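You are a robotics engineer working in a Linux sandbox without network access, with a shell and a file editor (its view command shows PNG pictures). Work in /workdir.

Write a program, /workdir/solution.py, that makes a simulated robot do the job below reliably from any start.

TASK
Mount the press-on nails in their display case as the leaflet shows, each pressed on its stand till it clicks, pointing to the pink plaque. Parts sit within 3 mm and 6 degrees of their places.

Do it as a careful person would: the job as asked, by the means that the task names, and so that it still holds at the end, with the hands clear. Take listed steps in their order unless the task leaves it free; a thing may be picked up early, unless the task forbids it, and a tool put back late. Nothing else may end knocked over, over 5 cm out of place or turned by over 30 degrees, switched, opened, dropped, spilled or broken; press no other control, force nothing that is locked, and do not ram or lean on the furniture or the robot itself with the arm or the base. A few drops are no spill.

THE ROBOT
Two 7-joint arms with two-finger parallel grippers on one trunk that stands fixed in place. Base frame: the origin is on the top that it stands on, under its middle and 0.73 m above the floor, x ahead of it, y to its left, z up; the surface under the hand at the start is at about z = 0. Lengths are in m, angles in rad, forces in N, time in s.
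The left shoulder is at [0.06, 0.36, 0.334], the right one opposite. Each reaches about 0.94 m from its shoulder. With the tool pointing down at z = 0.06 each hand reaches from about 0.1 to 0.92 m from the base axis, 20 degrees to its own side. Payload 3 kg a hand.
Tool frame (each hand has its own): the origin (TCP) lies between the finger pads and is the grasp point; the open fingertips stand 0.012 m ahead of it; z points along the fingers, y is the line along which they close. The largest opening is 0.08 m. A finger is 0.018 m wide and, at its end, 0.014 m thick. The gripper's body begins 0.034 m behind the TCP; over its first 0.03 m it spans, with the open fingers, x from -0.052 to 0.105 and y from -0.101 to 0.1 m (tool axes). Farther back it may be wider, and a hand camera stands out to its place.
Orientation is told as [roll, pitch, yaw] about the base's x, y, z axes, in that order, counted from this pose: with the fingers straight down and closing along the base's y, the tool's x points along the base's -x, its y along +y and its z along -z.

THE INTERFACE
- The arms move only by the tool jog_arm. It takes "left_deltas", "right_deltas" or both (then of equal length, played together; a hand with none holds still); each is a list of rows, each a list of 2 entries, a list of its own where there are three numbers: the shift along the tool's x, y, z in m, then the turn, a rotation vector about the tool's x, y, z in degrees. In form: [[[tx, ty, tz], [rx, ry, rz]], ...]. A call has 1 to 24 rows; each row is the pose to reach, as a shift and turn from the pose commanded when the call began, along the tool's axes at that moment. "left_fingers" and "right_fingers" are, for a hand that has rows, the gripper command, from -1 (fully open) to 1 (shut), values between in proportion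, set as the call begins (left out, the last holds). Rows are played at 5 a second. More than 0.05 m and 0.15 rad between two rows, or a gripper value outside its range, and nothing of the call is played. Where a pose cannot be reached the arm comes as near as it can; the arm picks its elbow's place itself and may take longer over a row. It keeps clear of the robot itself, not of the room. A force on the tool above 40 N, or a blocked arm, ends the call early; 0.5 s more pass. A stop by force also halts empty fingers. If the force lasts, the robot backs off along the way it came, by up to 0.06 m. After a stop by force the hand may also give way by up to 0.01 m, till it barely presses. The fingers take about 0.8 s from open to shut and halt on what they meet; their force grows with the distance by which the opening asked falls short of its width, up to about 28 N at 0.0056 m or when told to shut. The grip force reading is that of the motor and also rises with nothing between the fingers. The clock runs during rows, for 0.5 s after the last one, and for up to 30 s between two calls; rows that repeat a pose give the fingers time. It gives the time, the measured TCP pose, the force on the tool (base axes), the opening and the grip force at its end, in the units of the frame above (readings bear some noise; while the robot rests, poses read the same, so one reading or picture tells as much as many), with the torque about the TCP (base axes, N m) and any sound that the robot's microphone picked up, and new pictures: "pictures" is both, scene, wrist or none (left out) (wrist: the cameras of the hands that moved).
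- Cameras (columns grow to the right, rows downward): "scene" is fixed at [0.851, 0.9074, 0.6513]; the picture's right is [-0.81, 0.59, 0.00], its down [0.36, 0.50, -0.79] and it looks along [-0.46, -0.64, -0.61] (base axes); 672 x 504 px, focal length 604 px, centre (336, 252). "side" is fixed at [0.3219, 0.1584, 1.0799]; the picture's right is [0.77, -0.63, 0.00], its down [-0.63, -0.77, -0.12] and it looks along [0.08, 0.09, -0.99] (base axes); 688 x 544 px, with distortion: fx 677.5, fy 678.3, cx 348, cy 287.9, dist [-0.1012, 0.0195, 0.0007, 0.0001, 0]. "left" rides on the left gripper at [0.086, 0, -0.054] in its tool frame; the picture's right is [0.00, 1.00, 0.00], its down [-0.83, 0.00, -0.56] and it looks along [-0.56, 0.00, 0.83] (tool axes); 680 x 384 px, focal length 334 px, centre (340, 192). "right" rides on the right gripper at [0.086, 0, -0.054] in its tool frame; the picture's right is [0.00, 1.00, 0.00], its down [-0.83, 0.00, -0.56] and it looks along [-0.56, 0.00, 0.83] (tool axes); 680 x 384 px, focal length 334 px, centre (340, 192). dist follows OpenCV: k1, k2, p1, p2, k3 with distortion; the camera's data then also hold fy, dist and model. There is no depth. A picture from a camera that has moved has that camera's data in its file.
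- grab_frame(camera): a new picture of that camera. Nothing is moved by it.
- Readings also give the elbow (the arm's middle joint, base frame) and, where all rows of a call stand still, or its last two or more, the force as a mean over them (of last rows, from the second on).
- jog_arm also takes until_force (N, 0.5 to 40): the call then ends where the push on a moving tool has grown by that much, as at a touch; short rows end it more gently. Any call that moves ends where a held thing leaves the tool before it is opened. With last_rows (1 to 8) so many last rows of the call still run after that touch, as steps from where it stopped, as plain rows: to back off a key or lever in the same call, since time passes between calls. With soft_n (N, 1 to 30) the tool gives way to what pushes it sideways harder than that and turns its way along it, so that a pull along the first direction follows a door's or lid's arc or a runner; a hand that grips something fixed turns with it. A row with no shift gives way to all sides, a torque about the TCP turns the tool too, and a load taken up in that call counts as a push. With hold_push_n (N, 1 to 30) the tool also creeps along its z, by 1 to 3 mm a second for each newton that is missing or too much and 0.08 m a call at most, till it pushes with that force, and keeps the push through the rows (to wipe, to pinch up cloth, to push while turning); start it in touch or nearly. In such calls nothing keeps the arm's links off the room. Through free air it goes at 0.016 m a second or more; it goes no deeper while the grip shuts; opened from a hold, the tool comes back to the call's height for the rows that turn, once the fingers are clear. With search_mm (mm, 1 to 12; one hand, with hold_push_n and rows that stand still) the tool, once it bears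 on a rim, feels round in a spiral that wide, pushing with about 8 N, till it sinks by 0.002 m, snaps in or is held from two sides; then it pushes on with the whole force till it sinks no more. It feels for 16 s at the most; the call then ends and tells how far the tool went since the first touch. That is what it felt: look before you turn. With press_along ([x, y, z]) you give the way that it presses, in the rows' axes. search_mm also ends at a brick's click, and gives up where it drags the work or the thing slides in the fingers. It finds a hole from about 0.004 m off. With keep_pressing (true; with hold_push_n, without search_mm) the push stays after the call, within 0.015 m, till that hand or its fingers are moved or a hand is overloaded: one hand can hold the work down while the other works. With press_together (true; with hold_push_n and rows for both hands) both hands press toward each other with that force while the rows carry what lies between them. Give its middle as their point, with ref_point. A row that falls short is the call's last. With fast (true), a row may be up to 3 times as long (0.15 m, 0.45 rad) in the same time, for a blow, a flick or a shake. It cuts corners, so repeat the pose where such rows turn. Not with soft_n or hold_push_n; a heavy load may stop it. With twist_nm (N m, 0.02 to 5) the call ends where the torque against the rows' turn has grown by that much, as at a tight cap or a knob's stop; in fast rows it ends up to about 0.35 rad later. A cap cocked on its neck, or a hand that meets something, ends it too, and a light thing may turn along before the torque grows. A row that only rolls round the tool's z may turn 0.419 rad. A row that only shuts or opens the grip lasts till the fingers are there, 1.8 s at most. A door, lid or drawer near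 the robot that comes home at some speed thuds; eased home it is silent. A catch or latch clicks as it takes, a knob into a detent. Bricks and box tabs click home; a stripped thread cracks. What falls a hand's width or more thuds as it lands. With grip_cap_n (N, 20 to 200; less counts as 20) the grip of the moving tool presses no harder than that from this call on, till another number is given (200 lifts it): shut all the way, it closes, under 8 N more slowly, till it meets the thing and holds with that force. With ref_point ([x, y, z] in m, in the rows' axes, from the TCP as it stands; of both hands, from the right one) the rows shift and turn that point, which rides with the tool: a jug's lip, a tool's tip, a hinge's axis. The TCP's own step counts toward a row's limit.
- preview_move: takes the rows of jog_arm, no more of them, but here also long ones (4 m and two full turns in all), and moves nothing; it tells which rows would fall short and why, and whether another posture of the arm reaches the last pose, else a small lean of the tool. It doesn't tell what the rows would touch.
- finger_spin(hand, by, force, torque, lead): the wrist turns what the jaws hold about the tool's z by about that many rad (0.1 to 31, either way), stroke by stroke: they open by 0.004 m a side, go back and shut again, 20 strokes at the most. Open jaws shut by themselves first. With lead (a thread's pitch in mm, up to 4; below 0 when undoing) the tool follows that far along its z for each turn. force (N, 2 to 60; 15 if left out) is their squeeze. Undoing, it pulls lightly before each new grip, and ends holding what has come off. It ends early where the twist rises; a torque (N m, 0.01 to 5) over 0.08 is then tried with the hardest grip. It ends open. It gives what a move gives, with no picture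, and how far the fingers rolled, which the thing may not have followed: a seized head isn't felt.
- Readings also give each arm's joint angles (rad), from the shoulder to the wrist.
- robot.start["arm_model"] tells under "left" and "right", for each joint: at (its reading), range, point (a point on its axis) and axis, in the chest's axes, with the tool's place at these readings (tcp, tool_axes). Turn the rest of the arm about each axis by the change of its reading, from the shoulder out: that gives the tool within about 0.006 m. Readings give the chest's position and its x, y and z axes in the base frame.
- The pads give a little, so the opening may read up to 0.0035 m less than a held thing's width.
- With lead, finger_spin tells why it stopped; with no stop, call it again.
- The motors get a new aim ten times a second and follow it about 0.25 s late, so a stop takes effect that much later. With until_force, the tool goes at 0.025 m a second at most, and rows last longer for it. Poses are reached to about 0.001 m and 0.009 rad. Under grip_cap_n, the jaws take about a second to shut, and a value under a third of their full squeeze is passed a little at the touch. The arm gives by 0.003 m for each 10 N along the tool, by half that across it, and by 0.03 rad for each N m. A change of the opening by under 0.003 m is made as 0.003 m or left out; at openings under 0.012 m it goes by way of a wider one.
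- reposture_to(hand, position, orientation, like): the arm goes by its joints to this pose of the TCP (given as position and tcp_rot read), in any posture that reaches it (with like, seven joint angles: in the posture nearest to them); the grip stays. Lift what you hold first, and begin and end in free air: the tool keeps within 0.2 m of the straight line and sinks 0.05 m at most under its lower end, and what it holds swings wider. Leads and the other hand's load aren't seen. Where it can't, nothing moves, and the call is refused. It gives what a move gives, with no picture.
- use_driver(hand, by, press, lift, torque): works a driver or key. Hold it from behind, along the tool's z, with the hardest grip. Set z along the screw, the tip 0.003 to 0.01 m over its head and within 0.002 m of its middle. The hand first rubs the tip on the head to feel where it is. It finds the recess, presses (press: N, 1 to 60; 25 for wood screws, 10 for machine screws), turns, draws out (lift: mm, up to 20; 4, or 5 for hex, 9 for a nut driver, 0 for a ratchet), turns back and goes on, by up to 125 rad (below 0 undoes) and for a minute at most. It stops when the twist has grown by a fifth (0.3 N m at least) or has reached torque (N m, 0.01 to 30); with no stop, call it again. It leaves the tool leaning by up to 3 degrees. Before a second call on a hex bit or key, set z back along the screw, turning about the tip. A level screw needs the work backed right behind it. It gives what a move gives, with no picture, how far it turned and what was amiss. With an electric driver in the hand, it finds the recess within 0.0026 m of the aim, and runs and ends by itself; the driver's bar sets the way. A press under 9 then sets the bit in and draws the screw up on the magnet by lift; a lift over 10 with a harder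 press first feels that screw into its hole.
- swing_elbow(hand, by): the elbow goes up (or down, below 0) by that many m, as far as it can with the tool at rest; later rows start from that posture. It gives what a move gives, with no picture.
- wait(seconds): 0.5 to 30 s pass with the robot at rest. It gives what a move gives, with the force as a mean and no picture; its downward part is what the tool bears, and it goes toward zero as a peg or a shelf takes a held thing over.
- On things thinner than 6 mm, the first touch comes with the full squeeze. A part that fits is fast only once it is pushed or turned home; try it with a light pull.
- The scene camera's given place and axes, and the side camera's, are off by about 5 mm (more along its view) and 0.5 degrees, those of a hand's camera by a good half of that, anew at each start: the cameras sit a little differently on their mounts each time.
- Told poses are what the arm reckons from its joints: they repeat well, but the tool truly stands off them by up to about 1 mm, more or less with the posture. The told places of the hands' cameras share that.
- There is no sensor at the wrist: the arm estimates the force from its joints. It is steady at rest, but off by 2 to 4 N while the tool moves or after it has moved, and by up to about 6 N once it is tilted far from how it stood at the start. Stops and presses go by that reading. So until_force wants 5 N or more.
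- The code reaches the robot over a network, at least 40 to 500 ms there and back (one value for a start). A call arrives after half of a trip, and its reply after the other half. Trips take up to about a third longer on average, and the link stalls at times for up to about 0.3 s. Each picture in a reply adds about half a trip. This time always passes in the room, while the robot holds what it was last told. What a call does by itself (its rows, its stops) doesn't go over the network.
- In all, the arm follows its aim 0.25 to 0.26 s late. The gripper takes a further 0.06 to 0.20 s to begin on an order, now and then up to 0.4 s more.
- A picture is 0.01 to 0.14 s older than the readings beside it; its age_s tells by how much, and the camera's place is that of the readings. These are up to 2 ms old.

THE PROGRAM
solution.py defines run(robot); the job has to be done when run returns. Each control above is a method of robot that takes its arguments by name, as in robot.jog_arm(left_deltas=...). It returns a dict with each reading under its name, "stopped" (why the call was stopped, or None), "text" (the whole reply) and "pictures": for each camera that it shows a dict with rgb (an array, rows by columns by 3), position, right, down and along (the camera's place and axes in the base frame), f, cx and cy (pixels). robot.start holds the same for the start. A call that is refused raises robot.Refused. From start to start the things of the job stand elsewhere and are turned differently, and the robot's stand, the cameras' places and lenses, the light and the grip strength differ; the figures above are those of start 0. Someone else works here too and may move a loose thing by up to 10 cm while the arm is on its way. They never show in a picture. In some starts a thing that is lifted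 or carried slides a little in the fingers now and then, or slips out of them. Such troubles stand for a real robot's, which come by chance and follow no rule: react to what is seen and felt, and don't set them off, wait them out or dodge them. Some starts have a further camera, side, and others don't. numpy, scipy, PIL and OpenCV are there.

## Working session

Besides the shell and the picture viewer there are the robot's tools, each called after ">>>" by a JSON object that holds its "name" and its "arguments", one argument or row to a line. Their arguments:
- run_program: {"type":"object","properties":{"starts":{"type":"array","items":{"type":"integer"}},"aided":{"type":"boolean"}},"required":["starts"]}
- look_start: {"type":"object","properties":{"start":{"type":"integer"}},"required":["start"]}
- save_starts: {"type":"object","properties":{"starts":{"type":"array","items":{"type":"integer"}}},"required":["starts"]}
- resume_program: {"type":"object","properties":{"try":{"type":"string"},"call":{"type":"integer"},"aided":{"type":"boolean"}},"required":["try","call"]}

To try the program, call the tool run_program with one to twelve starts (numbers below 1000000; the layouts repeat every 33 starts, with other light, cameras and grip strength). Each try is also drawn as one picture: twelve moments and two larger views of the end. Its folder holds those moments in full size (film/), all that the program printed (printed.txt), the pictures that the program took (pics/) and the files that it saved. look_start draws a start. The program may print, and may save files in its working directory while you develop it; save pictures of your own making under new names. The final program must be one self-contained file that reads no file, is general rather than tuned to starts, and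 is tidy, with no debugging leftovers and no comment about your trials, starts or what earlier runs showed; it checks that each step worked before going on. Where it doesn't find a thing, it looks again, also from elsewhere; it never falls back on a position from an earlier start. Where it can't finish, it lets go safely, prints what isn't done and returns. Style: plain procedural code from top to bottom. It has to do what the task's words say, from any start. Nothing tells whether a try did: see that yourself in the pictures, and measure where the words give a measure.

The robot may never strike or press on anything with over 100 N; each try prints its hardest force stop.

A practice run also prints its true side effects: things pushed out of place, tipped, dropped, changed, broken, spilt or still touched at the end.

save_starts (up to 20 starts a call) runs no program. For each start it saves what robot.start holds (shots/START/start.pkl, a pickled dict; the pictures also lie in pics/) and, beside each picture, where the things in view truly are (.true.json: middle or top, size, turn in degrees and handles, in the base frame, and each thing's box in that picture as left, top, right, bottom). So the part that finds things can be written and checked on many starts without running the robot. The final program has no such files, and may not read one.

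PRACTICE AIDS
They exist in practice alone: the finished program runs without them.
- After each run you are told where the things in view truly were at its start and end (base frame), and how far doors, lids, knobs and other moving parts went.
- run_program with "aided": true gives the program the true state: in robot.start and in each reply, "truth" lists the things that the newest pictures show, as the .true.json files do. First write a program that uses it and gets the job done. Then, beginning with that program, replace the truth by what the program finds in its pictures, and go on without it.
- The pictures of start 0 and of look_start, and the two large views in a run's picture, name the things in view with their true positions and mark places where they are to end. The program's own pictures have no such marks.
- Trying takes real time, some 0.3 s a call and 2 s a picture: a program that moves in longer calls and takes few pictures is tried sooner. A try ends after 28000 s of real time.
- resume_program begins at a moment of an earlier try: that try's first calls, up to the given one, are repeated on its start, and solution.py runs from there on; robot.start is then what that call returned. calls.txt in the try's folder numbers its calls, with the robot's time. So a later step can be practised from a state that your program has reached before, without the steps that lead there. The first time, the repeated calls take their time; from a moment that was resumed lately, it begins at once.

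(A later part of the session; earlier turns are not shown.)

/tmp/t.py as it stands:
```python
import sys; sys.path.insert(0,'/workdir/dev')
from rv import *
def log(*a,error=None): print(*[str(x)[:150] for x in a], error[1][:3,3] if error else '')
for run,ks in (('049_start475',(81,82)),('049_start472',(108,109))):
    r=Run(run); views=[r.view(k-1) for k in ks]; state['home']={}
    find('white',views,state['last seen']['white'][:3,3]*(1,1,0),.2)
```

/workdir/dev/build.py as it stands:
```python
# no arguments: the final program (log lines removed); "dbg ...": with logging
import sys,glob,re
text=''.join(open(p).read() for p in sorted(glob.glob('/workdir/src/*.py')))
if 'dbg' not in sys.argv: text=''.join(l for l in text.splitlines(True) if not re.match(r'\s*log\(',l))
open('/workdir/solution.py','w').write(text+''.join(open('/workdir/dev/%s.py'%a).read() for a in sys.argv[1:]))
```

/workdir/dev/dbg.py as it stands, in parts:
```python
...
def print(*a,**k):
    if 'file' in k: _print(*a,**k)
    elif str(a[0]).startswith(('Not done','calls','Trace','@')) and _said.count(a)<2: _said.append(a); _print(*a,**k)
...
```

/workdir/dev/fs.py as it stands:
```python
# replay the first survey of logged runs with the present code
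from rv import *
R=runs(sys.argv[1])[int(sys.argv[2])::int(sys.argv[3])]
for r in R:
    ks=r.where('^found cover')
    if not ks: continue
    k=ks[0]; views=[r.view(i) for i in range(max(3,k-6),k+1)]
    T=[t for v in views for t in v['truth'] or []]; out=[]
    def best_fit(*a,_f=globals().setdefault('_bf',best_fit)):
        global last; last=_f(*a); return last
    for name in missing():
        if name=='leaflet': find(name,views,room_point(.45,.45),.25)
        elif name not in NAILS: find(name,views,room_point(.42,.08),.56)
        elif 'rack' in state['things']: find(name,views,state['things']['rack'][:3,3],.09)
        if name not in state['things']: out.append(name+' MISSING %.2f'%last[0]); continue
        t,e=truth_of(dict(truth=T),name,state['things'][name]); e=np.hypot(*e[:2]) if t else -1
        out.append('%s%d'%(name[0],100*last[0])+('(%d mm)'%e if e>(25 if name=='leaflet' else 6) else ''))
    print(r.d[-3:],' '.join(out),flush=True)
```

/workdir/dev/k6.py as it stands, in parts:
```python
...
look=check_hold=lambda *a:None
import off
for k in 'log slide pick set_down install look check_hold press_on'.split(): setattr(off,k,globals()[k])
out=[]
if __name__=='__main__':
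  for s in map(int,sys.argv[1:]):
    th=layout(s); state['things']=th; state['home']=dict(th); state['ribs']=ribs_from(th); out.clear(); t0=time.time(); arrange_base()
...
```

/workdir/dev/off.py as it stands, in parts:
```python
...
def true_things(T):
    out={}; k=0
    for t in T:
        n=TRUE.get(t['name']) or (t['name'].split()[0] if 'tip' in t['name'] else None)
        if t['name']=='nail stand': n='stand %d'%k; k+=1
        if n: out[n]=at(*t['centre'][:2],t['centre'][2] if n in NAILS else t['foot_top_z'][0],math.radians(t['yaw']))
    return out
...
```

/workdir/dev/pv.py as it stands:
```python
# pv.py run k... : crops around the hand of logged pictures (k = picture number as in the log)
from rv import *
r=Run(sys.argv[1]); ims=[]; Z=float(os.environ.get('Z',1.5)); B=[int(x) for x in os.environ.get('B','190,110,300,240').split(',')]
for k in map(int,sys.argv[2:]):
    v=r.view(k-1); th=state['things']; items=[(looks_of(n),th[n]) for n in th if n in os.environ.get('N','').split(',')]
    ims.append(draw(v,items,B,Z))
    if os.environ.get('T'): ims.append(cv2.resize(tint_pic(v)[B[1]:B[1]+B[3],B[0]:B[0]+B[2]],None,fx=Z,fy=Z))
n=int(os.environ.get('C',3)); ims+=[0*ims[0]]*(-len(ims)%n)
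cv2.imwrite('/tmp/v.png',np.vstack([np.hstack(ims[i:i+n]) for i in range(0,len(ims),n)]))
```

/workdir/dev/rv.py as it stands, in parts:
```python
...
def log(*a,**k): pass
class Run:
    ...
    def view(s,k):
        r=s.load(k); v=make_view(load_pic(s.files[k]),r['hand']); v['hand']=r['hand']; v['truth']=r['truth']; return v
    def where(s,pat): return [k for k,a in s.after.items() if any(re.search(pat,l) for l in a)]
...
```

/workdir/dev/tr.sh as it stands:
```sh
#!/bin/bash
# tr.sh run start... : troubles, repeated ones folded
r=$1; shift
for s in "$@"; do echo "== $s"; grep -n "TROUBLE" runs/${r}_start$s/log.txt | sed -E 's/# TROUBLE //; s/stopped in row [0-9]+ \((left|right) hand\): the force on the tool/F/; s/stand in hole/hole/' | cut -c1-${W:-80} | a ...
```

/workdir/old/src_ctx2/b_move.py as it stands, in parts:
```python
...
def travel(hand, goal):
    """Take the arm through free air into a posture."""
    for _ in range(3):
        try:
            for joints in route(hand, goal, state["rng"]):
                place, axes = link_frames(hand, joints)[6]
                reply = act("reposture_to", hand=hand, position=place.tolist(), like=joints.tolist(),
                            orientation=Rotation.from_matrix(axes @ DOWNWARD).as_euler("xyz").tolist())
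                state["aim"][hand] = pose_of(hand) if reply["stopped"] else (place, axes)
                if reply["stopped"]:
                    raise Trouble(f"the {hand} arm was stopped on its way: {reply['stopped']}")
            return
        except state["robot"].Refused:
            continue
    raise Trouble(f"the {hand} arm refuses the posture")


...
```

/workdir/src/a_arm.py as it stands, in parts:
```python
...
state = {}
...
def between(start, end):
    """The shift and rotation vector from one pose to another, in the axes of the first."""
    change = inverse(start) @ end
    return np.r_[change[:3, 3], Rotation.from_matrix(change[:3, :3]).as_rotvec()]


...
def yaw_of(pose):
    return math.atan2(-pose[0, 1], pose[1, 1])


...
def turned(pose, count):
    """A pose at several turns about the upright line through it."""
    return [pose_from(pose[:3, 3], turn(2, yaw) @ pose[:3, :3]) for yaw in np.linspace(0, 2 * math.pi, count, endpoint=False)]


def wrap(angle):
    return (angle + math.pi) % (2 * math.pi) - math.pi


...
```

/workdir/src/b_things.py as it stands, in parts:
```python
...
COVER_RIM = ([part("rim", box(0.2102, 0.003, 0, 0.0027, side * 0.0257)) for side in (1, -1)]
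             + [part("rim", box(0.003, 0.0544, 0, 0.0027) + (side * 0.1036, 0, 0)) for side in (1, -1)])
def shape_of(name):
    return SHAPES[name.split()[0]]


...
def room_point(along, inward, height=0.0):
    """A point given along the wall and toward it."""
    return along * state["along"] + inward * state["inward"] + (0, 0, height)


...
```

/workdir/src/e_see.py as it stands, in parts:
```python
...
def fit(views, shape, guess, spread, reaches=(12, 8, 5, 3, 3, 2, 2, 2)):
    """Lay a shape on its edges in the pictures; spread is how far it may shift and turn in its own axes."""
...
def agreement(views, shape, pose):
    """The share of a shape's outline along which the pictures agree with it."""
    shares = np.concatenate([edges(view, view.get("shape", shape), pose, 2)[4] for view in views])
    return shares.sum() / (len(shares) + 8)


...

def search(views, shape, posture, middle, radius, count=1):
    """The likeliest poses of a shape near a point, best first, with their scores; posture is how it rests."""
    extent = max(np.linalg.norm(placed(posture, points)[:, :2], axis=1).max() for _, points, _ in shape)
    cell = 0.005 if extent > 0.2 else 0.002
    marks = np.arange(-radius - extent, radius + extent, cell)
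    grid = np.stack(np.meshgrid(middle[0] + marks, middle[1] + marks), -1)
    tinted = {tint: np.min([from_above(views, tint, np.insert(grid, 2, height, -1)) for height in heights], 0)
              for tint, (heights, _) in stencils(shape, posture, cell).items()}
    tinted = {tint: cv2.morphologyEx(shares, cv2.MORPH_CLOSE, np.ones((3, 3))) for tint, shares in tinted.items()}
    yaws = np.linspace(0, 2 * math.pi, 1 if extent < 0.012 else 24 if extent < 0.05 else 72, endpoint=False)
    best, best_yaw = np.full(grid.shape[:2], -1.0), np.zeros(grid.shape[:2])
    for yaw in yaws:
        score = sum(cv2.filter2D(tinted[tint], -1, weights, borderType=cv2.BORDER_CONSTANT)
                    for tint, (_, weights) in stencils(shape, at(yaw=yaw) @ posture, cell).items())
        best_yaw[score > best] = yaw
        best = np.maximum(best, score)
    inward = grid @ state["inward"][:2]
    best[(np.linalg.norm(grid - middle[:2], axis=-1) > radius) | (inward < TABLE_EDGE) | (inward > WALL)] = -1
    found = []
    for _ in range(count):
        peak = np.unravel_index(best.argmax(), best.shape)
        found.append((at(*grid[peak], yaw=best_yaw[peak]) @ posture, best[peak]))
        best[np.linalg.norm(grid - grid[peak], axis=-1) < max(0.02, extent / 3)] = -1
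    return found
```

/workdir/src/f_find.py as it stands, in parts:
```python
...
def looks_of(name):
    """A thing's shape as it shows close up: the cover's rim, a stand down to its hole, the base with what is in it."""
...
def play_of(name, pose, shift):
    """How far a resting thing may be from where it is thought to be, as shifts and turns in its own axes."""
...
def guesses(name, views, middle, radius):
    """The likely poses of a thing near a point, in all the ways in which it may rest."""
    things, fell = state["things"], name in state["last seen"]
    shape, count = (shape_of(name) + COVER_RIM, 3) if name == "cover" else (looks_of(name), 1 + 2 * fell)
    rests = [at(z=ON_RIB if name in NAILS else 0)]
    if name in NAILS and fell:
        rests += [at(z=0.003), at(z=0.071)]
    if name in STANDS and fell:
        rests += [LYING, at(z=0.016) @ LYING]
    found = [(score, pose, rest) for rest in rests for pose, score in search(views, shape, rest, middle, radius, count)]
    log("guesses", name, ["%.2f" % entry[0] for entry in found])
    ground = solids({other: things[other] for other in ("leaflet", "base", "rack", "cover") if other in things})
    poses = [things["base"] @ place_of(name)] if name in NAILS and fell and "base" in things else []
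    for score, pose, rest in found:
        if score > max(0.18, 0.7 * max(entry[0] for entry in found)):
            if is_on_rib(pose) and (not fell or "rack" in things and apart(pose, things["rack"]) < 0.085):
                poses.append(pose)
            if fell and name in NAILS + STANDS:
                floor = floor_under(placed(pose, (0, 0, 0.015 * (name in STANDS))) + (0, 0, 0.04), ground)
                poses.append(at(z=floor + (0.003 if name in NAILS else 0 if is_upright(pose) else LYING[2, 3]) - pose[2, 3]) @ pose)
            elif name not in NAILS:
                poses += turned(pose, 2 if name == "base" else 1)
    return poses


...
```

```bash
cd /workdir/dev && python3 - <<'EOF'
s=open('fs.py').read()
s=s.replace("""    def best_fit(*a,_f=globals().setdefault('_bf',best_fit)):
        global last; last=_f(*a); return last
""","").replace("R=runs","""import off
def bf(*a):
    global last; last=best_fit(*a); return last
off.best_fit=bf
R=runs""")
open('fs.py','w').write(s)
EOF
(python3 fs.py '049*' 0 2 > /tmp/a.txt & python3 fs.py '049*' 1 2 > /tmp/b.txt; wait); cat /tmp/a.txt /tmp/b.txt | sort | head -30; sed -i 's/^for run/import off; off.log=log\nfor run/' /tmp/t.py; python3 /tmp/t.py
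```

```text
472 l30 b75 r70 c46 s58 s60 s66 s50 s50 r76 b85 w62 p71 g76
473 l39 b69 r83 c38 s70 s65 s45 s44 s39 r83 b79 w68 p79 g74
474 l33 b54 r57 c53 s61 s52 s51 s48 s47 r66 b59 w51 p57 g64
475 l29 b57 r72 c41 s47 s40 s55 s44 s41 r63 b79 w49 p69 g60
476 l38 b65 r65 c48 s48 s44 s44 s49 s46 r73 b71 w61 p71 g70
477 l36 b48 r64 c41 s59 s47 s47 s51 s39 r79 b81 w51 p77 g67
478 l32 b69 r85 c34 s72 s68 s74 s60 s63 r80 b83 w67 p81 g75
479 l34 b70 r81 c64 s77 s85 s82 s70 s58 r84 b84 w67 p79 g74
480 l39 b70 r75 c62 s75 s67 s61 s53 s54 r88 b80 w61 p79 g73
481 leaflet MISSING 0.12 b72 r67 c44 s61 s68 s63 s65 s53 r65 b67 w48 p62 g66
482 l29 b61 r80 c62 s58 s53 s54 s45 s43 r84 b83 w61 p75 g80
483 l38 b80 r80 c45 s80 s71 s74 s68 s59 r78 b83 w63 p81 g77
guesses white ['0.30', '0.26', '0.21', '0.33', '0.28', '0.28', '0.39', '0.29', '0.22'] 
fits white ['0.54', '0.39', '0.32', '0.24', '0.29', '0.25', '0.32', '0.25', '0.31', '0.25', '0.28', '0.24', '0.29', '0.24', '0.24', '0.20', '0.23', '0.19', '0.19 
found white [0.34 0.25 0.06]
guesses white ['0.24', '0.20', '0.18', '0.30', '0.30', '0.30', '0.43', '0.18', '0.13'] 
fits white ['0.47', '0.36', '0.13', '0.16', '0.12', '0.18'] 
found white [0.33 0.23 0.06]
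```

```bash
cd /workdir && python3 - <<'EOF'
import re,glob,numpy as np
A=[]
for f in sorted(glob.glob('runs/0[34]*/log.txt')):
    L=[l for l in open(f) if l.startswith('# fits leaflet')]
    m=[max([float(x) for x in re.findall(r'\d\.\d+',l)] or [0]) for l in L]
    if m: A.append(m[0])
    if len(m)>1: print(f[5:-8],m)
print(np.percentile(A,[0,1,5,10,50]))
EOF
cd dev; N=leaflet T=1 C=4 Z=0.55 B=0,0,680,384 python3 pv.py 049_start481 6 10 17 18
```

```text
038_start15 [0.14, 0.32]
039_start21 [0.17, 0.25]
039_start22 [0.18, 0.27]
044_start346 [0.18, 0.29]
045_start378 [0.12, 0.36]
048_start470 [0.1, 0.32]
049_start481 [0.11, 0.37]
[0.1    0.1128 0.196  0.248  0.34  ]
```

View /tmp/v.png

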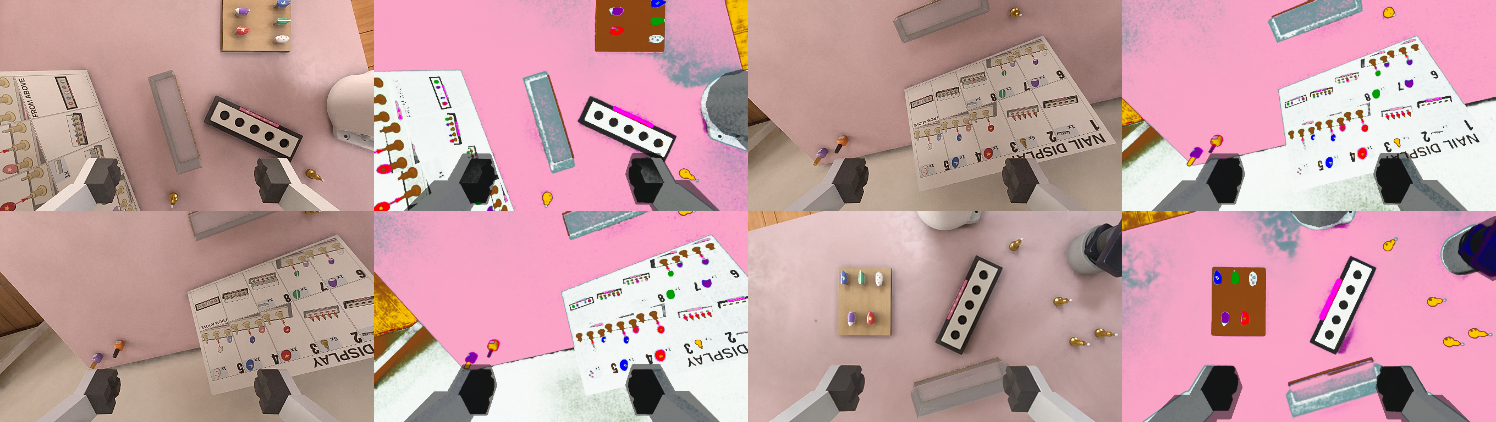

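```bash
cd /workdir/dev && cat > lf.py <<'EOF'
from rv import *
for n in sys.argv[1:]:
    r=Run(n); k=r.where('^fits leaflet')[0]; views=[r.view(i) for i in range(max(3,k-6),k+1)]
    T=true_things([t for rec in r.recs[:30] for t in rec['truth'] or [] if t['name']=='leaflet'])['leaflet']; sh=shape_of('leaflet'); o=[]
    E=lambda p:'(%d %d %d)'%(*1000*between(T,p)[:2],math.degrees(wrap(yaw_of(p)-yaw_of(T))))
    for pose,score in search(views,sh,np.eye(4),room_point(.45,.45),.25,3):
        pose=max(turned(pose,2),key=lambda p:p[:3,1]@state['inward'])
        p=fit(views,sh,pose,play_of('leaflet',pose,.03),(60,40,40,25,25,12,8,5,3)); q=fit(views,sh,p,play_of('leaflet',pose,.03),(60,40,40,25,25,12,8,5,3))
        o.append('%.2f%s>%.2f%s>%.2f%s'%(score,E(pose),agreement(views,sh,p),E(p),agreement(views,sh,q),E(q)))
    print(n,'%.2f'%agreement(views,sh,T),*o,flush=True)
EOF
(python3 lf.py 038_start15 039_start21 039_start22 044_start346 046_start418 > /tmp/a.txt & python3 lf.py 045_start378 048_start470 049_start481 038_start8 > /tmp/b.txt; wait); cat /tmp/a.txt /tmp/b.txt
```

```text
045_start378 0.18 0.40(55 -5 -4)>0.09(37 8 17)>0.35(-1 -3 0) 0.38(-26 -3 -4)>0.35(-1 -3 0)>0.36(-1 -4 0) 0.32(133 -10 0)>0.22(142 -40 0)>0.18(141 -41 0)
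048_start470 0.29 0.46(49 1 1)>0.13(25 58 7)>0.09(14 7 14) 0.39(-32 1 1)>0.31(0 -2 0)>0.29(0 -2 0) 0.36(127 4 1)>0.06(159 13 3)>0.05(158 18 3)
049_start481 0.27 0.46(44 2 -1)>0.09(16 1 15)>0.10(18 -2 19) 0.41(-33 3 -1)>0.40(0 -1 0)>0.30(0 -1 0) 0.37(122 1 -1)>0.07(126 -14 14)>0.07(127 -14 17)Traceback (most recent call last):
  File "/workdir/dev/lf.py", line 3, in <module>
    r=Run(n); k=r.where('^fits leaflet')[0]; views=[r.view(i) for i in range(max(3,k-6),k+1)]
                                                    ~~~~~~^^^
  File "/workdir/dev/rv.py", line 19, in view
    r=s.load(k); v=make_view(load_pic(s.files[k]),r['hand']); v['hand']=r['hand']; v['truth']=r['truth']; return v
                                      ~~~~~~~^^^
IndexError: list index out of range
Traceback (most recent call last):
  File "/workdir/dev/lf.py", line 3, in <module>
    r=Run(n); k=r.where('^fits leaflet')[0]; views=[r.view(i) for i in range(max(3,k-6),k+1)]
                                                    ~~~~~~^^^
  File "/workdir/dev/rv.py", line 19, in view
    r=s.load(k); v=make_view(load_pic(s.files[k]),r['hand']); v['hand']=r['hand']; v['truth']=r['truth']; return v
                                      ~~~~~~~^^^
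IndexError: list index out of range
```

```bash
cd /workdir && cat > /tmp/e1.py <<'EOF'
import sys; sys.path.insert(0,'/workdir/dev'); from ed import *
sub(F,'''    shape, count = (shape_of(name) + COVER_RIM, 3) if name == "cover" else (looks_of(name), 1 + 2 * fell)
''','''    shape = shape_of(name) + COVER_RIM if name == "cover" else looks_of(name)
''')
sub(F,'radius, count)]','radius)]')
sub(E,'def search(views, shape, posture, middle, radius, count=1):\n    """The likeliest','def search(views, shape, posture, middle, radius):\n    """The three likeliest')
sub(E,'for _ in range(count):','for _ in range(3):')
EOF
python3 /tmp/e1.py; cd dev; time (python3 fs.py '04[59]*' 0 2 > /tmp/a.txt & python3 fs.py '04[59]*' 1 2 > /tmp/b.txt; wait); cat /tmp/a.txt /tmp/b.txt | sort | grep -E "mm|MISS|Err|l[12]"; cd ..; python3 dev/build.py dbg; df -h /workdir | tail -1
```

```text
475 l29 b57 r72 c41 s55 s47 s44 s41 s40 r63 b79 w49 p69 g60
/dev/vda        252G  9.5G   72G  12% /
real	3m3.118s
user	5m50.903s
sys	0m1.215s
```

>>> {"name": "run_program", "arguments": {
  "starts": [484,485,486,487,488,489,490,491,492,493,494,495],
  "aided": true
}}

```text
start 484: the program ran to its end; ended at 961 s after 502 calls; force stops 0; side effects: none; picture: runs/050_start484/film.png
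truly, at the start (base frame, m): nail display base middle [0.283, -0.225, 0.011], turned 139.0 degrees; nail stand middle [0.128, -0.172, 0.023], turned -17.0 degrees; nail stand middle [0.273, -0.362, 0.023], turned -130.0 degrees; nail stand middle [0.461, -0.381, 0.023], turned 53.0 degrees; nail stand middle [0.03, -0.142, 0.023], turned -7.0 degrees; nail stand middle [0.223, -0.047, 0.023], turned -143.0 degrees; clear cover middle [0.385, -0.078, 0.034], turned -167.0 degrees; red nail tip middle [0.577, -0.267, 0.03], turned -42.0 degrees; blue nail tip middle [0.563, -0.376, 0.03], turned -42.0 degrees; white nail tip middle [0.506, -0.319, 0.03], turned 138.0 degrees; purple nail tip middle [0.612, -0.294, 0.03], turned 138.0 degrees; green nail tip middle [0.533, -0.349, 0.031], turned -42.0 degrees; leaflet middle [0.617, 0.026, 0.133], turned -44.0 degrees; nail drying block middle [0.568, -0.31, 0.016], turned -42.0 degrees
truly, at the end (base frame, m): nail display base middle [0.283, -0.225, 0.011], turned 139.0 degrees; nail stand middle [0.34, -0.275, 0.037], turned -43.0 degrees; nail stand middle [0.255, -0.2, 0.037], turned 11.0 degrees; nail stand middle [0.283, -0.225, 0.037], turned 59.0 degrees; nail stand middle [0.226, -0.175, 0.037], turned -140.0 degrees; nail stand middle [0.312, -0.251, 0.037], turned 57.0 degrees; clear cover middle [0.283, -0.225, 0.048], turned -41.0 degrees; red nail tip middle [0.341, -0.274, 0.058], turned 140.0 degrees; blue nail tip middle [0.313, -0.249, 0.058], turned 139.0 degrees; white nail tip middle [0.285, -0.224, 0.058], turned 138.0 degrees; purple nail tip middle [0.256, -0.198, 0.058], turned 138.0 degrees; green nail tip middle [0.227, -0.174, 0.058], turned 139.0 degrees; nail drying block middle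 [0.568, -0.31, 0.016], turned -42.0 degrees; leaflet middle [0.617, 0.026, 0.133], turned -44.0 degrees
calls 502 pics 107 real 1179 cpu 84

start 485: the program ran to its end; ended at 1543 s after 885 calls; force stops 0; side effects: none; picture: runs/050_start485/film.png
truly, at the start (base frame, m): nail display base middle [0.288, 0.355, 0.011], turned -25.0 degrees; nail stand middle [0.423, 0.45, 0.023], turned 83.0 degrees; nail stand middle [0.479, 0.431, 0.023], turned 16.0 degrees; nail stand middle [0.454, 0.35, 0.023], turned -22.0 degrees; nail stand middle [0.609, 0.431, 0.023], turned -50.0 degrees; nail stand middle [0.505, 0.546, 0.023], turned -39.0 degrees; clear cover middle [0.602, 0.24, 0.034], turned 66.0 degrees; red nail tip middle [0.344, 0.033, 0.03], turned -107.0 degrees; blue nail tip middle [0.24, 0.0, 0.03], turned -107.0 degrees; white nail tip middle [0.266, 0.075, 0.03], turned 73.0 degrees; purple nail tip middle [0.334, -0.01, 0.03], turned 73.0 degrees; green nail tip middle [0.251, 0.038, 0.031], turned -107.0 degrees; leaflet middle [0.704, 0.043, 0.133], turned -136.0 degrees; nail drying block middle [0.301, 0.023, 0.016], turned -107.0 degrees
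truly, at the end (base frame, m): nail display base middle [0.326, 0.354, 0.011], turned -45.0 degrees; nail stand middle [0.273, 0.408, 0.037], turned 51.0 degrees; nail stand middle [0.326, 0.355, 0.037], turned 16.0 degrees; nail stand middle [0.299, 0.382, 0.037], turned 22.0 degrees; nail stand middle [0.379, 0.3, 0.037], turned -96.0 degrees; nail stand middle [0.353, 0.327, 0.037], turned -101.0 degrees; clear cover middle [0.325, 0.354, 0.048], turned -45.0 degrees; red nail tip middle [0.272, 0.407, 0.058], turned -45.0 degrees; blue nail tip middle [0.298, 0.38, 0.058], turned -47.0 degrees; white nail tip middle [0.324, 0.353, 0.058], turned -45.0 degrees; purple nail tip middle [0.352, 0.326, 0.058], turned -46.0 degrees; green nail tip middle [0.378, 0.299, 0.058], turned -46.0 degrees; nail polish bottle middle [0.301, -0.435, 0.037], turned -149.0 degrees; nail drying block middle [0.301, 0.023, 0.016], turned -107.0 degrees; nail polish bottle middle [0.244, -0.541, 0.037], turned -128.0 degrees
calls 885 pics 224 real 1889 cpu 220

start 486: the program ran to its end; ended at 826 s after 468 calls; force stops 0; side effects: none; picture: runs/050_start486/film.png
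truly, at the start (base frame, m): nail display base middle [0.359, 0.228, 0.011], turned -125.0 degrees; nail stand middle [0.373, 0.504, 0.023], turned 95.0 degrees; nail stand middle [0.531, 0.46, 0.023], turned 62.0 degrees; nail stand middle [0.243, 0.263, 0.023], turned -2.0 degrees; nail stand middle [0.449, 0.465, 0.023], turned -140.0 degrees; nail stand middle [0.487, 0.361, 0.023], turned -150.0 degrees; clear cover middle [0.552, 0.242, 0.034], turned 35.0 degrees; red nail tip middle [0.235, 0.037, 0.03], turned -147.0 degrees; blue nail tip middle [0.134, 0.079, 0.03], turned -147.0 degrees; white nail tip middle [0.203, 0.119, 0.03], turned 33.0 degrees; purple nail tip middle [0.2, 0.01, 0.03], turned 33.0 degrees; green nail tip middle [0.167, 0.1, 0.031], turned -147.0 degrees; leaflet middle [0.593, 0.022, 0.133], turned -130.0 degrees
truly, at the end (base frame, m): nail display base middle [0.359, 0.228, 0.011], turned -125.0 degrees; nail stand middle [0.337, 0.197, 0.037], turned 4.0 degrees; nail stand middle [0.316, 0.166, 0.037], turned -48.0 degrees; nail stand middle [0.381, 0.26, 0.037], turned 53.0 degrees; nail stand middle [0.359, 0.229, 0.037], turned -143.0 degrees; nail stand middle [0.403, 0.291, 0.037], turned 100.0 degrees; clear cover middle [0.36, 0.228, 0.048], turned -125.0 degrees; red nail tip middle [0.402, 0.292, 0.058], turned -125.0 degrees; blue nail tip middle [0.38, 0.261, 0.058], turned -124.0 degrees; white nail tip middle [0.358, 0.23, 0.058], turned -129.0 degrees; purple nail tip middle [0.336, 0.198, 0.058], turned -125.0 degrees; green nail tip middle [0.314, 0.167, 0.058], turned -126.0 degrees; nail drying block middle [0.225, 0.086, 0.016], turned -159.0 degrees; leaflet middle [0.593, 0.022, 0.133], turned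 -130.0 degrees
calls 468 pics 106 real 977 cpu 63

start 487: the program ran to its end; ended at 886 s after 514 calls; force stops 1, the hardest at 40 N; side effects: none; picture: runs/050_start487/film.png
truly, at the start (base frame, m): nail display base middle [0.266, 0.337, 0.011], turned 126.0 degrees; nail stand middle [0.635, 0.214, 0.023], turned 31.0 degrees; nail stand middle [0.523, 0.29, 0.023], turned 22.0 degrees; nail stand middle [0.406, 0.417, 0.023], turned -75.0 degrees; nail stand middle [0.562, 0.184, 0.023], turned -52.0 degrees; nail stand middle [0.603, 0.345, 0.023], turned -173.0 degrees; clear cover middle [0.402, 0.118, 0.034], turned 169.0 degrees; red nail tip middle [0.314, -0.022, 0.03], turned -112.0 degrees; blue nail tip middle [0.207, -0.046, 0.03], turned -112.0 degrees; white nail tip middle [0.24, 0.027, 0.03], turned 68.0 degrees; purple nail tip middle [0.3, -0.064, 0.03], turned 68.0 degrees; green nail tip middle [0.222, -0.009, 0.031], turned -112.0 degrees; leaflet middle [0.674, 0.026, 0.133], turned -140.0 degrees; nail drying block middle [0.27, -0.028, 0.016], turned -112.0 degrees
truly, at the end (base frame, m): nail display base middle [0.291, 0.313, 0.011], turned 105.0 degrees; nail stand middle [0.291, 0.314, 0.037], turned -179.0 degrees; nail stand middle [0.309, 0.24, 0.037], turned -173.0 degrees; nail stand middle [0.281, 0.35, 0.037], turned -91.0 degrees; nail stand middle [0.3, 0.277, 0.037], turned -112.0 degrees; nail stand middle [0.271, 0.387, 0.037], turned -100.0 degrees; clear cover middle [0.291, 0.313, 0.048], turned 105.0 degrees; red nail tip middle [0.311, 0.24, 0.058], turned 106.0 degrees; blue nail tip middle [0.302, 0.277, 0.058], turned 104.0 degrees; white nail tip middle [0.293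, 0.314, 0.058], turned 105.0 degrees; purple nail tip middle [0.283, 0.351, 0.058], turned 105.0 degrees; green nail tip middle [0.273, 0.387, 0.058], turned 103.0 degrees; nail drying block middle [0.27, -0.068, 0.016], turned -88.0 degrees
calls 514 pics 111 real 1187 cpu 118

start 488: the program ran to its end; ended at 1245 s after 645 calls; force stops 0; side effects: none; picture: runs/050_start488/film.png
truly, at the start (base frame, m): nail display base middle [0.244, -0.321, 0.011], turned 144.0 degrees; nail stand middle [0.083, -0.156, 0.023], turned 10.0 degrees; nail stand middle [0.362, 0.014, 0.023], turned 136.0 degrees; nail stand middle [0.364, -0.327, 0.023], turned 43.0 degrees; nail stand middle [0.1, -0.242, 0.023], turned 38.0 degrees; nail stand middle [0.3, 0.023, 0.023], turned -117.0 degrees; clear cover middle [0.383, -0.202, 0.034], turned -24.0 degrees; red nail tip middle [0.474, -0.349, 0.03], turned -44.0 degrees; blue nail tip middle [0.456, -0.457, 0.03], turned -44.0 degrees; white nail tip middle [0.401, -0.399, 0.03], turned 136.0 degrees; purple nail tip middle [0.508, -0.377, 0.03], turned 136.0 degrees; green nail tip middle [0.427, -0.429, 0.031], turned -44.0 degrees; leaflet middle [0.7, -0.028, 0.133], turned -43.0 degrees; nail drying block middle [0.463, -0.392, 0.016], turned -44.0 degrees
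truly, at the end (base frame, m): nail display base middle [0.248, -0.271, 0.011], turned 122.0 degrees; nail stand middle [0.248, -0.271, 0.037], turned 62.0 degrees; nail stand middle [0.228, -0.238, 0.037], turned 126.0 degrees; nail stand middle [0.289, -0.335, 0.037], turned 82.0 degrees; nail stand middle [0.208, -0.206, 0.037], turned 75.0 degrees; nail stand middle [0.268, -0.303, 0.037], turned -172.0 degrees; clear cover middle [0.248, -0.271, 0.048], turned -58.0 degrees; red nail tip middle [0.29, -0.334, 0.058], turned 122.0 degrees; blue nail tip middle [0.27, -0.302, 0.058], turned 122.0 degrees; white nail tip middle [0.249, -0.27, 0.058], turned 122.0 degrees; purple nail tip middle [0.229, -0.238, 0.058], turned 121.0 degrees; green nail tip middle [0.209, -0.205, 0.058], turned 122.0 degrees; nail drying block middle [0.424, -0.393, 0.016], turned -68.0 degrees
calls 645 pics 140 real 1456 cpu 136

start 489: the program ran to its end; ended at 1071 s after 569 calls; force stops 0; side effects: none; picture: runs/050_start489/film.png
truly, at the start (base frame, m): nail display base middle [0.298, 0.289, 0.011], turned -155.0 degrees; nail stand middle [0.371, 0.608, 0.023], turned -14.0 degrees; nail stand middle [0.611, 0.53, 0.023], turned 4.0 degrees; nail stand middle [0.48, 0.631, 0.023], turned 170.0 degrees; nail stand middle [0.464, 0.396, 0.023], turned -124.0 degrees; nail stand middle [0.46, 0.57, 0.023], turned 53.0 degrees; clear cover middle [0.465, 0.226, 0.034], turned 76.0 degrees; red nail tip middle [0.234, 0.089, 0.03], turned -121.0 degrees; blue nail tip middle [0.125, 0.082, 0.03], turned -121.0 degrees; white nail tip middle [0.169, 0.149, 0.03], turned 59.0 degrees; purple nail tip middle [0.214, 0.049, 0.03], turned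 59.0 degrees; green nail tip middle [0.145, 0.116, 0.031], turned -121.0 degrees; leaflet middle [0.606, -0.018, 0.133], turned -133.0 degrees
truly, at the end (base frame, m): nail display base middle [0.327, 0.261, 0.011], turned -142.0 degrees; nail stand middle [0.328, 0.261, 0.037], turned -130.0 degrees; nail stand middle [0.297, 0.238, 0.037], turned -138.0 degrees; nail stand middle [0.267, 0.215, 0.037], turned 58.0 degrees; nail stand middle [0.388, 0.307, 0.037], turned 180.0 degrees; nail stand middle [0.358, 0.284, 0.037], turned -57.0 degrees; clear cover middle [0.327, 0.261, 0.048], turned 38.0 degrees; red nail tip middle [0.386, 0.309, 0.058], turned -141.0 degrees; blue nail tip middle [0.357, 0.285, 0.058], turned -143.0 degrees; white nail tip middle [0.327, 0.262, 0.058], turned -143.0 degrees; purple nail tip middle [0.296, 0.239, 0.058], turned -141.0 degrees; green nail tip middle [0.266, 0.216, 0.058], turned -141.0 degrees; nail drying block middle [0.19, 0.09, 0.016], turned -121.0 degrees; leaflet middle [0.606, -0.018, 0.133], turned -133.0 degrees
calls 569 pics 117 real 1339 cpu 96

start 490: the program ran to its end; ended at 1265 s after 655 calls; force stops 1, the hardest at 58 N; side effects: none; picture: runs/050_start490/film.png
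truly, at the start (base frame, m): nail display base middle [0.191, 0.25, 0.011], turned 47.0 degrees; nail stand middle [0.353, 0.456, 0.023], turned -101.0 degrees; nail stand middle [0.426, 0.378, 0.023], turned -163.0 degrees; nail stand middle [0.256, 0.163, 0.023], turned 154.0 degrees; nail stand middle [0.57, 0.443, 0.023], turned 126.0 degrees; nail stand middle [0.336, 0.323, 0.023], turned 163.0 degrees; clear cover middle [0.526, 0.195, 0.034], turned 44.0 degrees; red nail tip middle [0.216, -0.055, 0.03], turned -148.0 degrees; blue nail tip middle [0.115, -0.012, 0.03], turned -148.0 degrees; white nail tip middle [0.185, 0.028, 0.03], turned 32.0 degrees; purple nail tip middle [0.181, -0.082, 0.03], turned 32.0 degrees; green nail tip middle [0.149, 0.009, 0.031], turned -148.0 degrees; leaflet middle [0.601, 0.01, 0.133], turned -144.0 degrees; nail drying block middle [0.177, -0.035, 0.016], turned -148.0 degrees
truly, at the end (base frame, m): 
Not done: cover
calls 655 pics 190 real 1573 cpu 189

start 491: the program ran to its end; ended at 723 s after 406 calls; force stops 0; side effects: none; picture: runs/050_start491/film.png
truly, at the start (base frame, m): nail display base middle [0.446, 0.242, 0.011], turned -29.0 degrees; nail stand middle [0.536, 0.472, 0.023], turned 82.0 degrees; nail stand middle [0.486, 0.417, 0.023], turned -175.0 degrees; nail stand middle [0.254, 0.283, 0.023], turned -132.0 degrees; nail stand middle [0.567, 0.34, 0.023], turned 104.0 degrees; nail stand middle [0.435, 0.435, 0.023], turned 13.0 degrees; clear cover middle [0.311, 0.009, 0.034], turned -135.0 degrees; red nail tip middle [0.196, 0.047, 0.03], turned -172.0 degrees; blue nail tip middle [0.122, 0.127, 0.03], turned -172.0 degrees; white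 nail tip middle [0.202, 0.135, 0.03], turned 8.0 degrees; purple nail tip middle [0.153, 0.037, 0.03], turned 8.0 degrees; green nail tip middle [0.162, 0.133, 0.031], turned -172.0 degrees; leaflet middle [0.696, 0.108, 0.133], turned -123.0 degrees
truly, at the end (base frame, m): nail display base middle [0.446, 0.242, 0.011], turned -29.0 degrees; nail stand middle [0.513, 0.206, 0.037], turned 101.0 degrees; nail stand middle [0.413, 0.261, 0.037], turned 170.0 degrees; nail stand middle [0.38, 0.279, 0.037], turned -103.0 degrees; nail stand middle [0.447, 0.242, 0.037], turned -165.0 degrees; nail stand middle [0.48, 0.224, 0.037], turned 150.0 degrees; clear cover middle [0.447, 0.242, 0.048], turned 151.0 degrees; red nail tip middle [0.379, 0.278, 0.058], turned -29.0 degrees; blue nail tip middle [0.413, 0.259, 0.058], turned -29.0 degrees; white nail tip middle [0.446, 0.241, 0.058], turned -27.0 degrees; purple nail tip middle [0.479, 0.222, 0.058], turned -28.0 degrees; green nail tip middle [0.513, 0.204, 0.058], turned -29.0 degrees; leaflet middle [0.696, 0.108, 0.133], turned -123.0 degrees; nail polish bottle middle [0.265, -0.4, 0.037], turned -149.0 degrees; nail polish bottle middle [0.209, -0.506, 0.037], turned -128.0 degrees; nail drying block middle [0.169, 0.082, 0.016], turned -172.0 degrees
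calls 406 pics 94 real 882 cpu 56

start 492: the program ran to its end; ended at 628 s after 368 calls; force stops 1, the hardest at 45 N; side effects: none; picture: runs/050_start492/film.png
truly, at the start (base frame, m): nail display base middle [0.312, 0.002, 0.011], turned -77.0 degrees; nail stand middle [0.299, -0.174, 0.023], turned 78.0 degrees; nail stand middle [0.226, -0.154, 0.023], turned 4.0 degrees; nail stand middle [0.123, -0.154, 0.023], turned -104.0 degrees; nail stand middle [0.104, 0.0, 0.023], turned -84.0 degrees; nail stand middle [0.167, -0.225, 0.023], turned 169.0 degrees; clear cover middle [0.496, -0.188, 0.034], turned 137.0 degrees; red nail tip middle [0.51, -0.344, 0.03], turned -50.0 degrees; blue nail tip middle [0.481, -0.449, 0.03], turned -50.0 degrees; white nail tip middle [0.432, -0.386, 0.03], turned 130.0 degrees; purple nail tip middle [0.541, -0.375, 0.03], turned 130.0 degrees; green nail tip middle [0.455, -0.418, 0.031], turned -50.0 degrees; leaflet middle [0.688, -0.016, 0.133], turned -50.0 degrees; nail drying block middle [0.495, -0.385, 0.016], turned -50.0 degrees
truly, at the end (base frame, m): nail display base middle [0.312, 0.002, 0.011], turned -77.0 degrees; nail stand middle [0.303, 0.04, 0.037], turned 90.0 degrees; nail stand middle [0.295, 0.076, 0.037], turned -86.0 degrees; nail stand middle [0.312, 0.002, 0.037], turned -121.0 degrees; nail stand middle [0.328, -0.073, 0.037], turned -117.0 degrees; nail stand middle [0.32, -0.035, 0.037], turned 17.0 degrees; clear cover middle [0.311, 0.003, 0.048], turned 103.0 degrees; red nail tip middle [0.293, 0.076, 0.058], turned -75.0 degrees; blue nail tip middle [0.302, 0.039, 0.058], turned -77.0 degrees; white nail tip middle [0.31, 0.002, 0.058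], turned -76.0 degrees; purple nail tip middle [0.318, -0.036, 0.058], turned -76.0 degrees; green nail tip middle [0.326, -0.073, 0.058], turned -78.0 degrees; nail polish bottle middle [0.371, 0.414, 0.037], turned -41.0 degrees; nail polish bottle middle [0.265, 0.47, 0.037], turned -37.0 degrees; leaflet middle [0.688, -0.016, 0.133], turned -50.0 degrees; skin lotion bottle middle [0.208, 0.576, 0.07], turned -59.0 degrees
calls 368 pics 79 real 819 cpu 49

start 493: the program ran to its end; ended at 1128 s after 633 calls; force stops 0; side effects: none; picture: runs/050_start493/film.png
truly, at the start (base frame, m): nail display base middle [0.269, -0.315, 0.011], turned -127.0 degrees; nail stand middle [0.207, -0.168, 0.023], turned -12.0 degrees; nail stand middle [0.12, -0.089, 0.023], turned -46.0 degrees; nail stand middle [0.131, -0.201, 0.023], turned -78.0 degrees; nail stand middle [0.196, -0.254, 0.023], turned 153.0 degrees; nail stand middle [0.334, -0.122, 0.023], turned -155.0 degrees; clear cover middle [0.444, -0.108, 0.034], turned 145.0 degrees; red nail tip middle [0.503, -0.427, 0.03], turned -70.0 degrees; blue nail tip middle [0.439, -0.516, 0.03], turned -70.0 degrees; white nail tip middle [0.416, -0.44, 0.03], turned 110.0 degrees; purple nail tip middle [0.521, -0.468, 0.03], turned 110.0 degrees; green nail tip middle [0.426, -0.478, 0.031], turned -70.0 degrees; leaflet middle [0.573, 0.124, 0.133], turned -50.0 degrees; nail drying block middle [0.475, -0.461, 0.016], turned -70.0 degrees
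truly, at the end (base frame, m): nail display base middle [0.295, -0.289, 0.011], turned -105.0 degrees; nail stand middle [0.314, -0.216, 0.037], turned 69.0 degrees; nail stand middle [0.285, -0.326, 0.037], turned -41.0 degrees; nail stand middle [0.295, -0.289, 0.037], turned -70.0 degrees; nail stand middle [0.275, -0.363, 0.037], turned 173.0 degrees; nail stand middle [0.305, -0.253, 0.037], turned -122.0 degrees; clear cover middle [0.295, -0.289, 0.048], turned 75.0 degrees; red nail tip middle [0.313, -0.216, 0.058], turned -106.0 degrees; blue nail tip middle [0.303, -0.252, 0.058], turned -105.0 degrees; white nail tip middle [0.293, -0.289, 0.058], turned -106.0 degrees; purple nail tip middle [0.283, -0.326, 0.058], turned -103.0 degrees; green nail tip middle [0.274, -0.363, 0.058], turned -105.0 degrees; nail drying block middle [0.477, -0.422, 0.016], turned -94.0 degrees
calls 633 pics 139 real 1376 cpu 115

start 494: the program ran to its end; ended at 636 s after 378 calls; force stops 0; side effects: none; picture: runs/050_start494/film.png
truly, at the start (base frame, m): nail display base middle [0.349, 0.226, 0.011], turned 41.0 degrees; nail stand middle [0.489, 0.343, 0.023], turned -16.0 degrees; nail stand middle [0.247, 0.304, 0.023], turned -47.0 degrees; nail stand middle [0.379, 0.403, 0.023], turned 137.0 degrees; nail stand middle [0.353, 0.335, 0.023], turned -42.0 degrees; nail stand middle [0.456, 0.218, 0.023], turned -38.0 degrees; clear cover middle [0.482, 0.078, 0.034], turned 27.0 degrees; red nail tip middle [0.269, -0.055, 0.03], turned -148.0 degrees; blue nail tip middle [0.17, -0.011, 0.03], turned -148.0 degrees; white nail tip middle [0.239, 0.028, 0.03], turned 32.0 degrees; purple nail tip middle [0.234, -0.081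, 0.03], turned 32.0 degrees; green nail tip middle [0.204, 0.01, 0.031], turned -148.0 degrees; leaflet middle [0.635, -0.033, 0.133], turned -136.0 degrees; nail drying block middle [0.231, -0.034, 0.016], turned -148.0 degrees
truly, at the end (base frame, m): nail display base middle [0.349, 0.226, 0.011], turned 41.0 degrees; nail stand middle [0.349, 0.226, 0.037], turned 40.0 degrees; nail stand middle [0.406, 0.276, 0.037], turned -6.0 degrees; nail stand middle [0.377, 0.251, 0.037], turned 148.0 degrees; nail stand middle [0.32, 0.201, 0.037], turned 149.0 degrees; nail stand middle [0.292, 0.176, 0.037], turned -27.0 degrees; clear cover middle [0.349, 0.226, 0.048], turned -139.0 degrees; red nail tip middle [0.293, 0.175, 0.058], turned 41.0 degrees; blue nail tip middle [0.321, 0.2, 0.058], turned 41.0 degrees; white nail tip middle [0.35, 0.225, 0.058], turned 43.0 degrees; purple nail tip middle [0.379, 0.25, 0.058], turned 42.0 degrees; green nail tip middle [0.407, 0.275, 0.058], turned 40.0 degrees; nail drying block middle [0.231, -0.034, 0.016], turned -148.0 degrees; leaflet middle [0.635, -0.033, 0.133], turned -136.0 degrees
calls 378 pics 81 real 823 cpu 54

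start 495: the program ran to its end; ended at 861 s after 456 calls; force stops 0; side effects: none; picture: runs/050_start495/film.png
truly, at the start (base frame, m): nail display base middle [0.269, 0.308, 0.011], turned -54.0 degrees; nail stand middle [0.462, 0.322, 0.023], turned -122.0 degrees; nail stand middle [0.359, 0.427, 0.023], turned 34.0 degrees; nail stand middle [0.542, 0.377, 0.023], turned -155.0 degrees; nail stand middle [0.61, 0.488, 0.023], turned 155.0 degrees; nail stand middle [0.391, 0.106, 0.023], turned -98.0 degrees; clear cover middle [0.47, 0.231, 0.034], turned -138.0 degrees; red nail tip middle [0.136, 0.153, 0.03], turned -137.0 degrees; blue nail tip middle [0.029, 0.176, 0.03], turned -137.0 degrees; white nail tip middle [0.09, 0.229, 0.03], turned 43.0 degrees; purple nail tip middle [0.107, 0.12, 0.03], turned 43.0 degrees; green nail tip middle [0.059, 0.204, 0.031], turned -137.0 degrees; leaflet middle [0.703, 0.091, 0.133], turned -146.0 degrees
truly, at the end (base frame, m): nail display base middle [0.297, 0.282, 0.011], turned -76.0 degrees; nail stand middle [0.287, 0.318, 0.037], turned 12.0 degrees; nail stand middle [0.278, 0.355, 0.037], turned 139.0 degrees; nail stand middle [0.306, 0.245, 0.037], turned 144.0 degrees; nail stand middle [0.316, 0.207, 0.037], turned 88.0 degrees; nail stand middle [0.297, 0.281, 0.037], turned -83.0 degrees; clear cover middle [0.297, 0.282, 0.048], turned -76.0 degrees; red nail tip middle [0.276, 0.355, 0.058], turned -76.0 degrees; blue nail tip middle [0.286, 0.318, 0.058], turned -76.0 degrees; white nail tip middle [0.295, 0.281, 0.058], turned -76.0 degrees; purple nail tip middle [0.304, 0.245, 0.058], turned -76.0 degrees; green nail tip middle [0.314, 0.207,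 0.058], turned -76.0 degrees; nail drying block middle [0.124, 0.136, 0.016], turned -161.0 degrees
calls 456 pics 98 real 1095 cpu 87
```

```bash
cd /workdir; W=70 M=1500 dev/tr.sh 050 490 485 488 487 492 493 489
```

```text
== 490
92:hole 1 the base isn't where it was | 384:red nail the red slipped out of the fingers | 503:red nail the red isn't in its place | 911:cover the right arm was stopped on its way: stopped (right hand):  | 914:cover the cover slipped out of the fingers | 966:cover can't find the cover  x4
== 485
291:hole 5 the stand 2 slipped out of the fingers | 343:hole 5 the left hand fell short: F changed by as much as was asked x2 | 440:hole 5 the cover isn't where it was | 518:hole 5 the stand 2 slipped out of the fingers | 810:blue nail the blue isn't in its place | 824:blue nail the red isn't in its place | 1030:purple nail the purple slipped out of the fingers | 1060:purple nail the purple isn't where it was | 1091:purple nail the purple is out of reach | 1349:green nail the green nail sits askew in the fingers | 1385:green nail the purple isn't in its place | 1508:green nail the green isn't in its place 
== 488
97:hole 1 the base isn't where it was | 419:red nail the red isn't in its place x2 | 650:blue nail the blue isn't in its place | 801:white nail the white isn't in its place | 940:purple nail the purple isn't in its place | 1108:green nail the green isn't in its place 
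== 487
190:hole 3 the right hand fell short: out of reach | 244:hole 4 the right hand fell short: out of reach | 648:purple nail the purple isn't in its place 
== 492
144:hole 1 the stand 3 doesn't go in 
== 493
115:hole 1 the stand 4 slipped out of the fingers | 244:hole 3 the stand 2 slipped out of the fingers | 722:white nail the white isn't in its place | 782:white nail the blue isn't in its place | 798:blue nail the white isn't in its place | 1068:green nail the green isn't in its place 
== 489
461:blue nail the blue nail sits askew in the fingers | 467:blue nail the blue slipped out of the fingers | 600:white nail the white slipped out of the fingers | 774:white nail the white isn't in its place 
```

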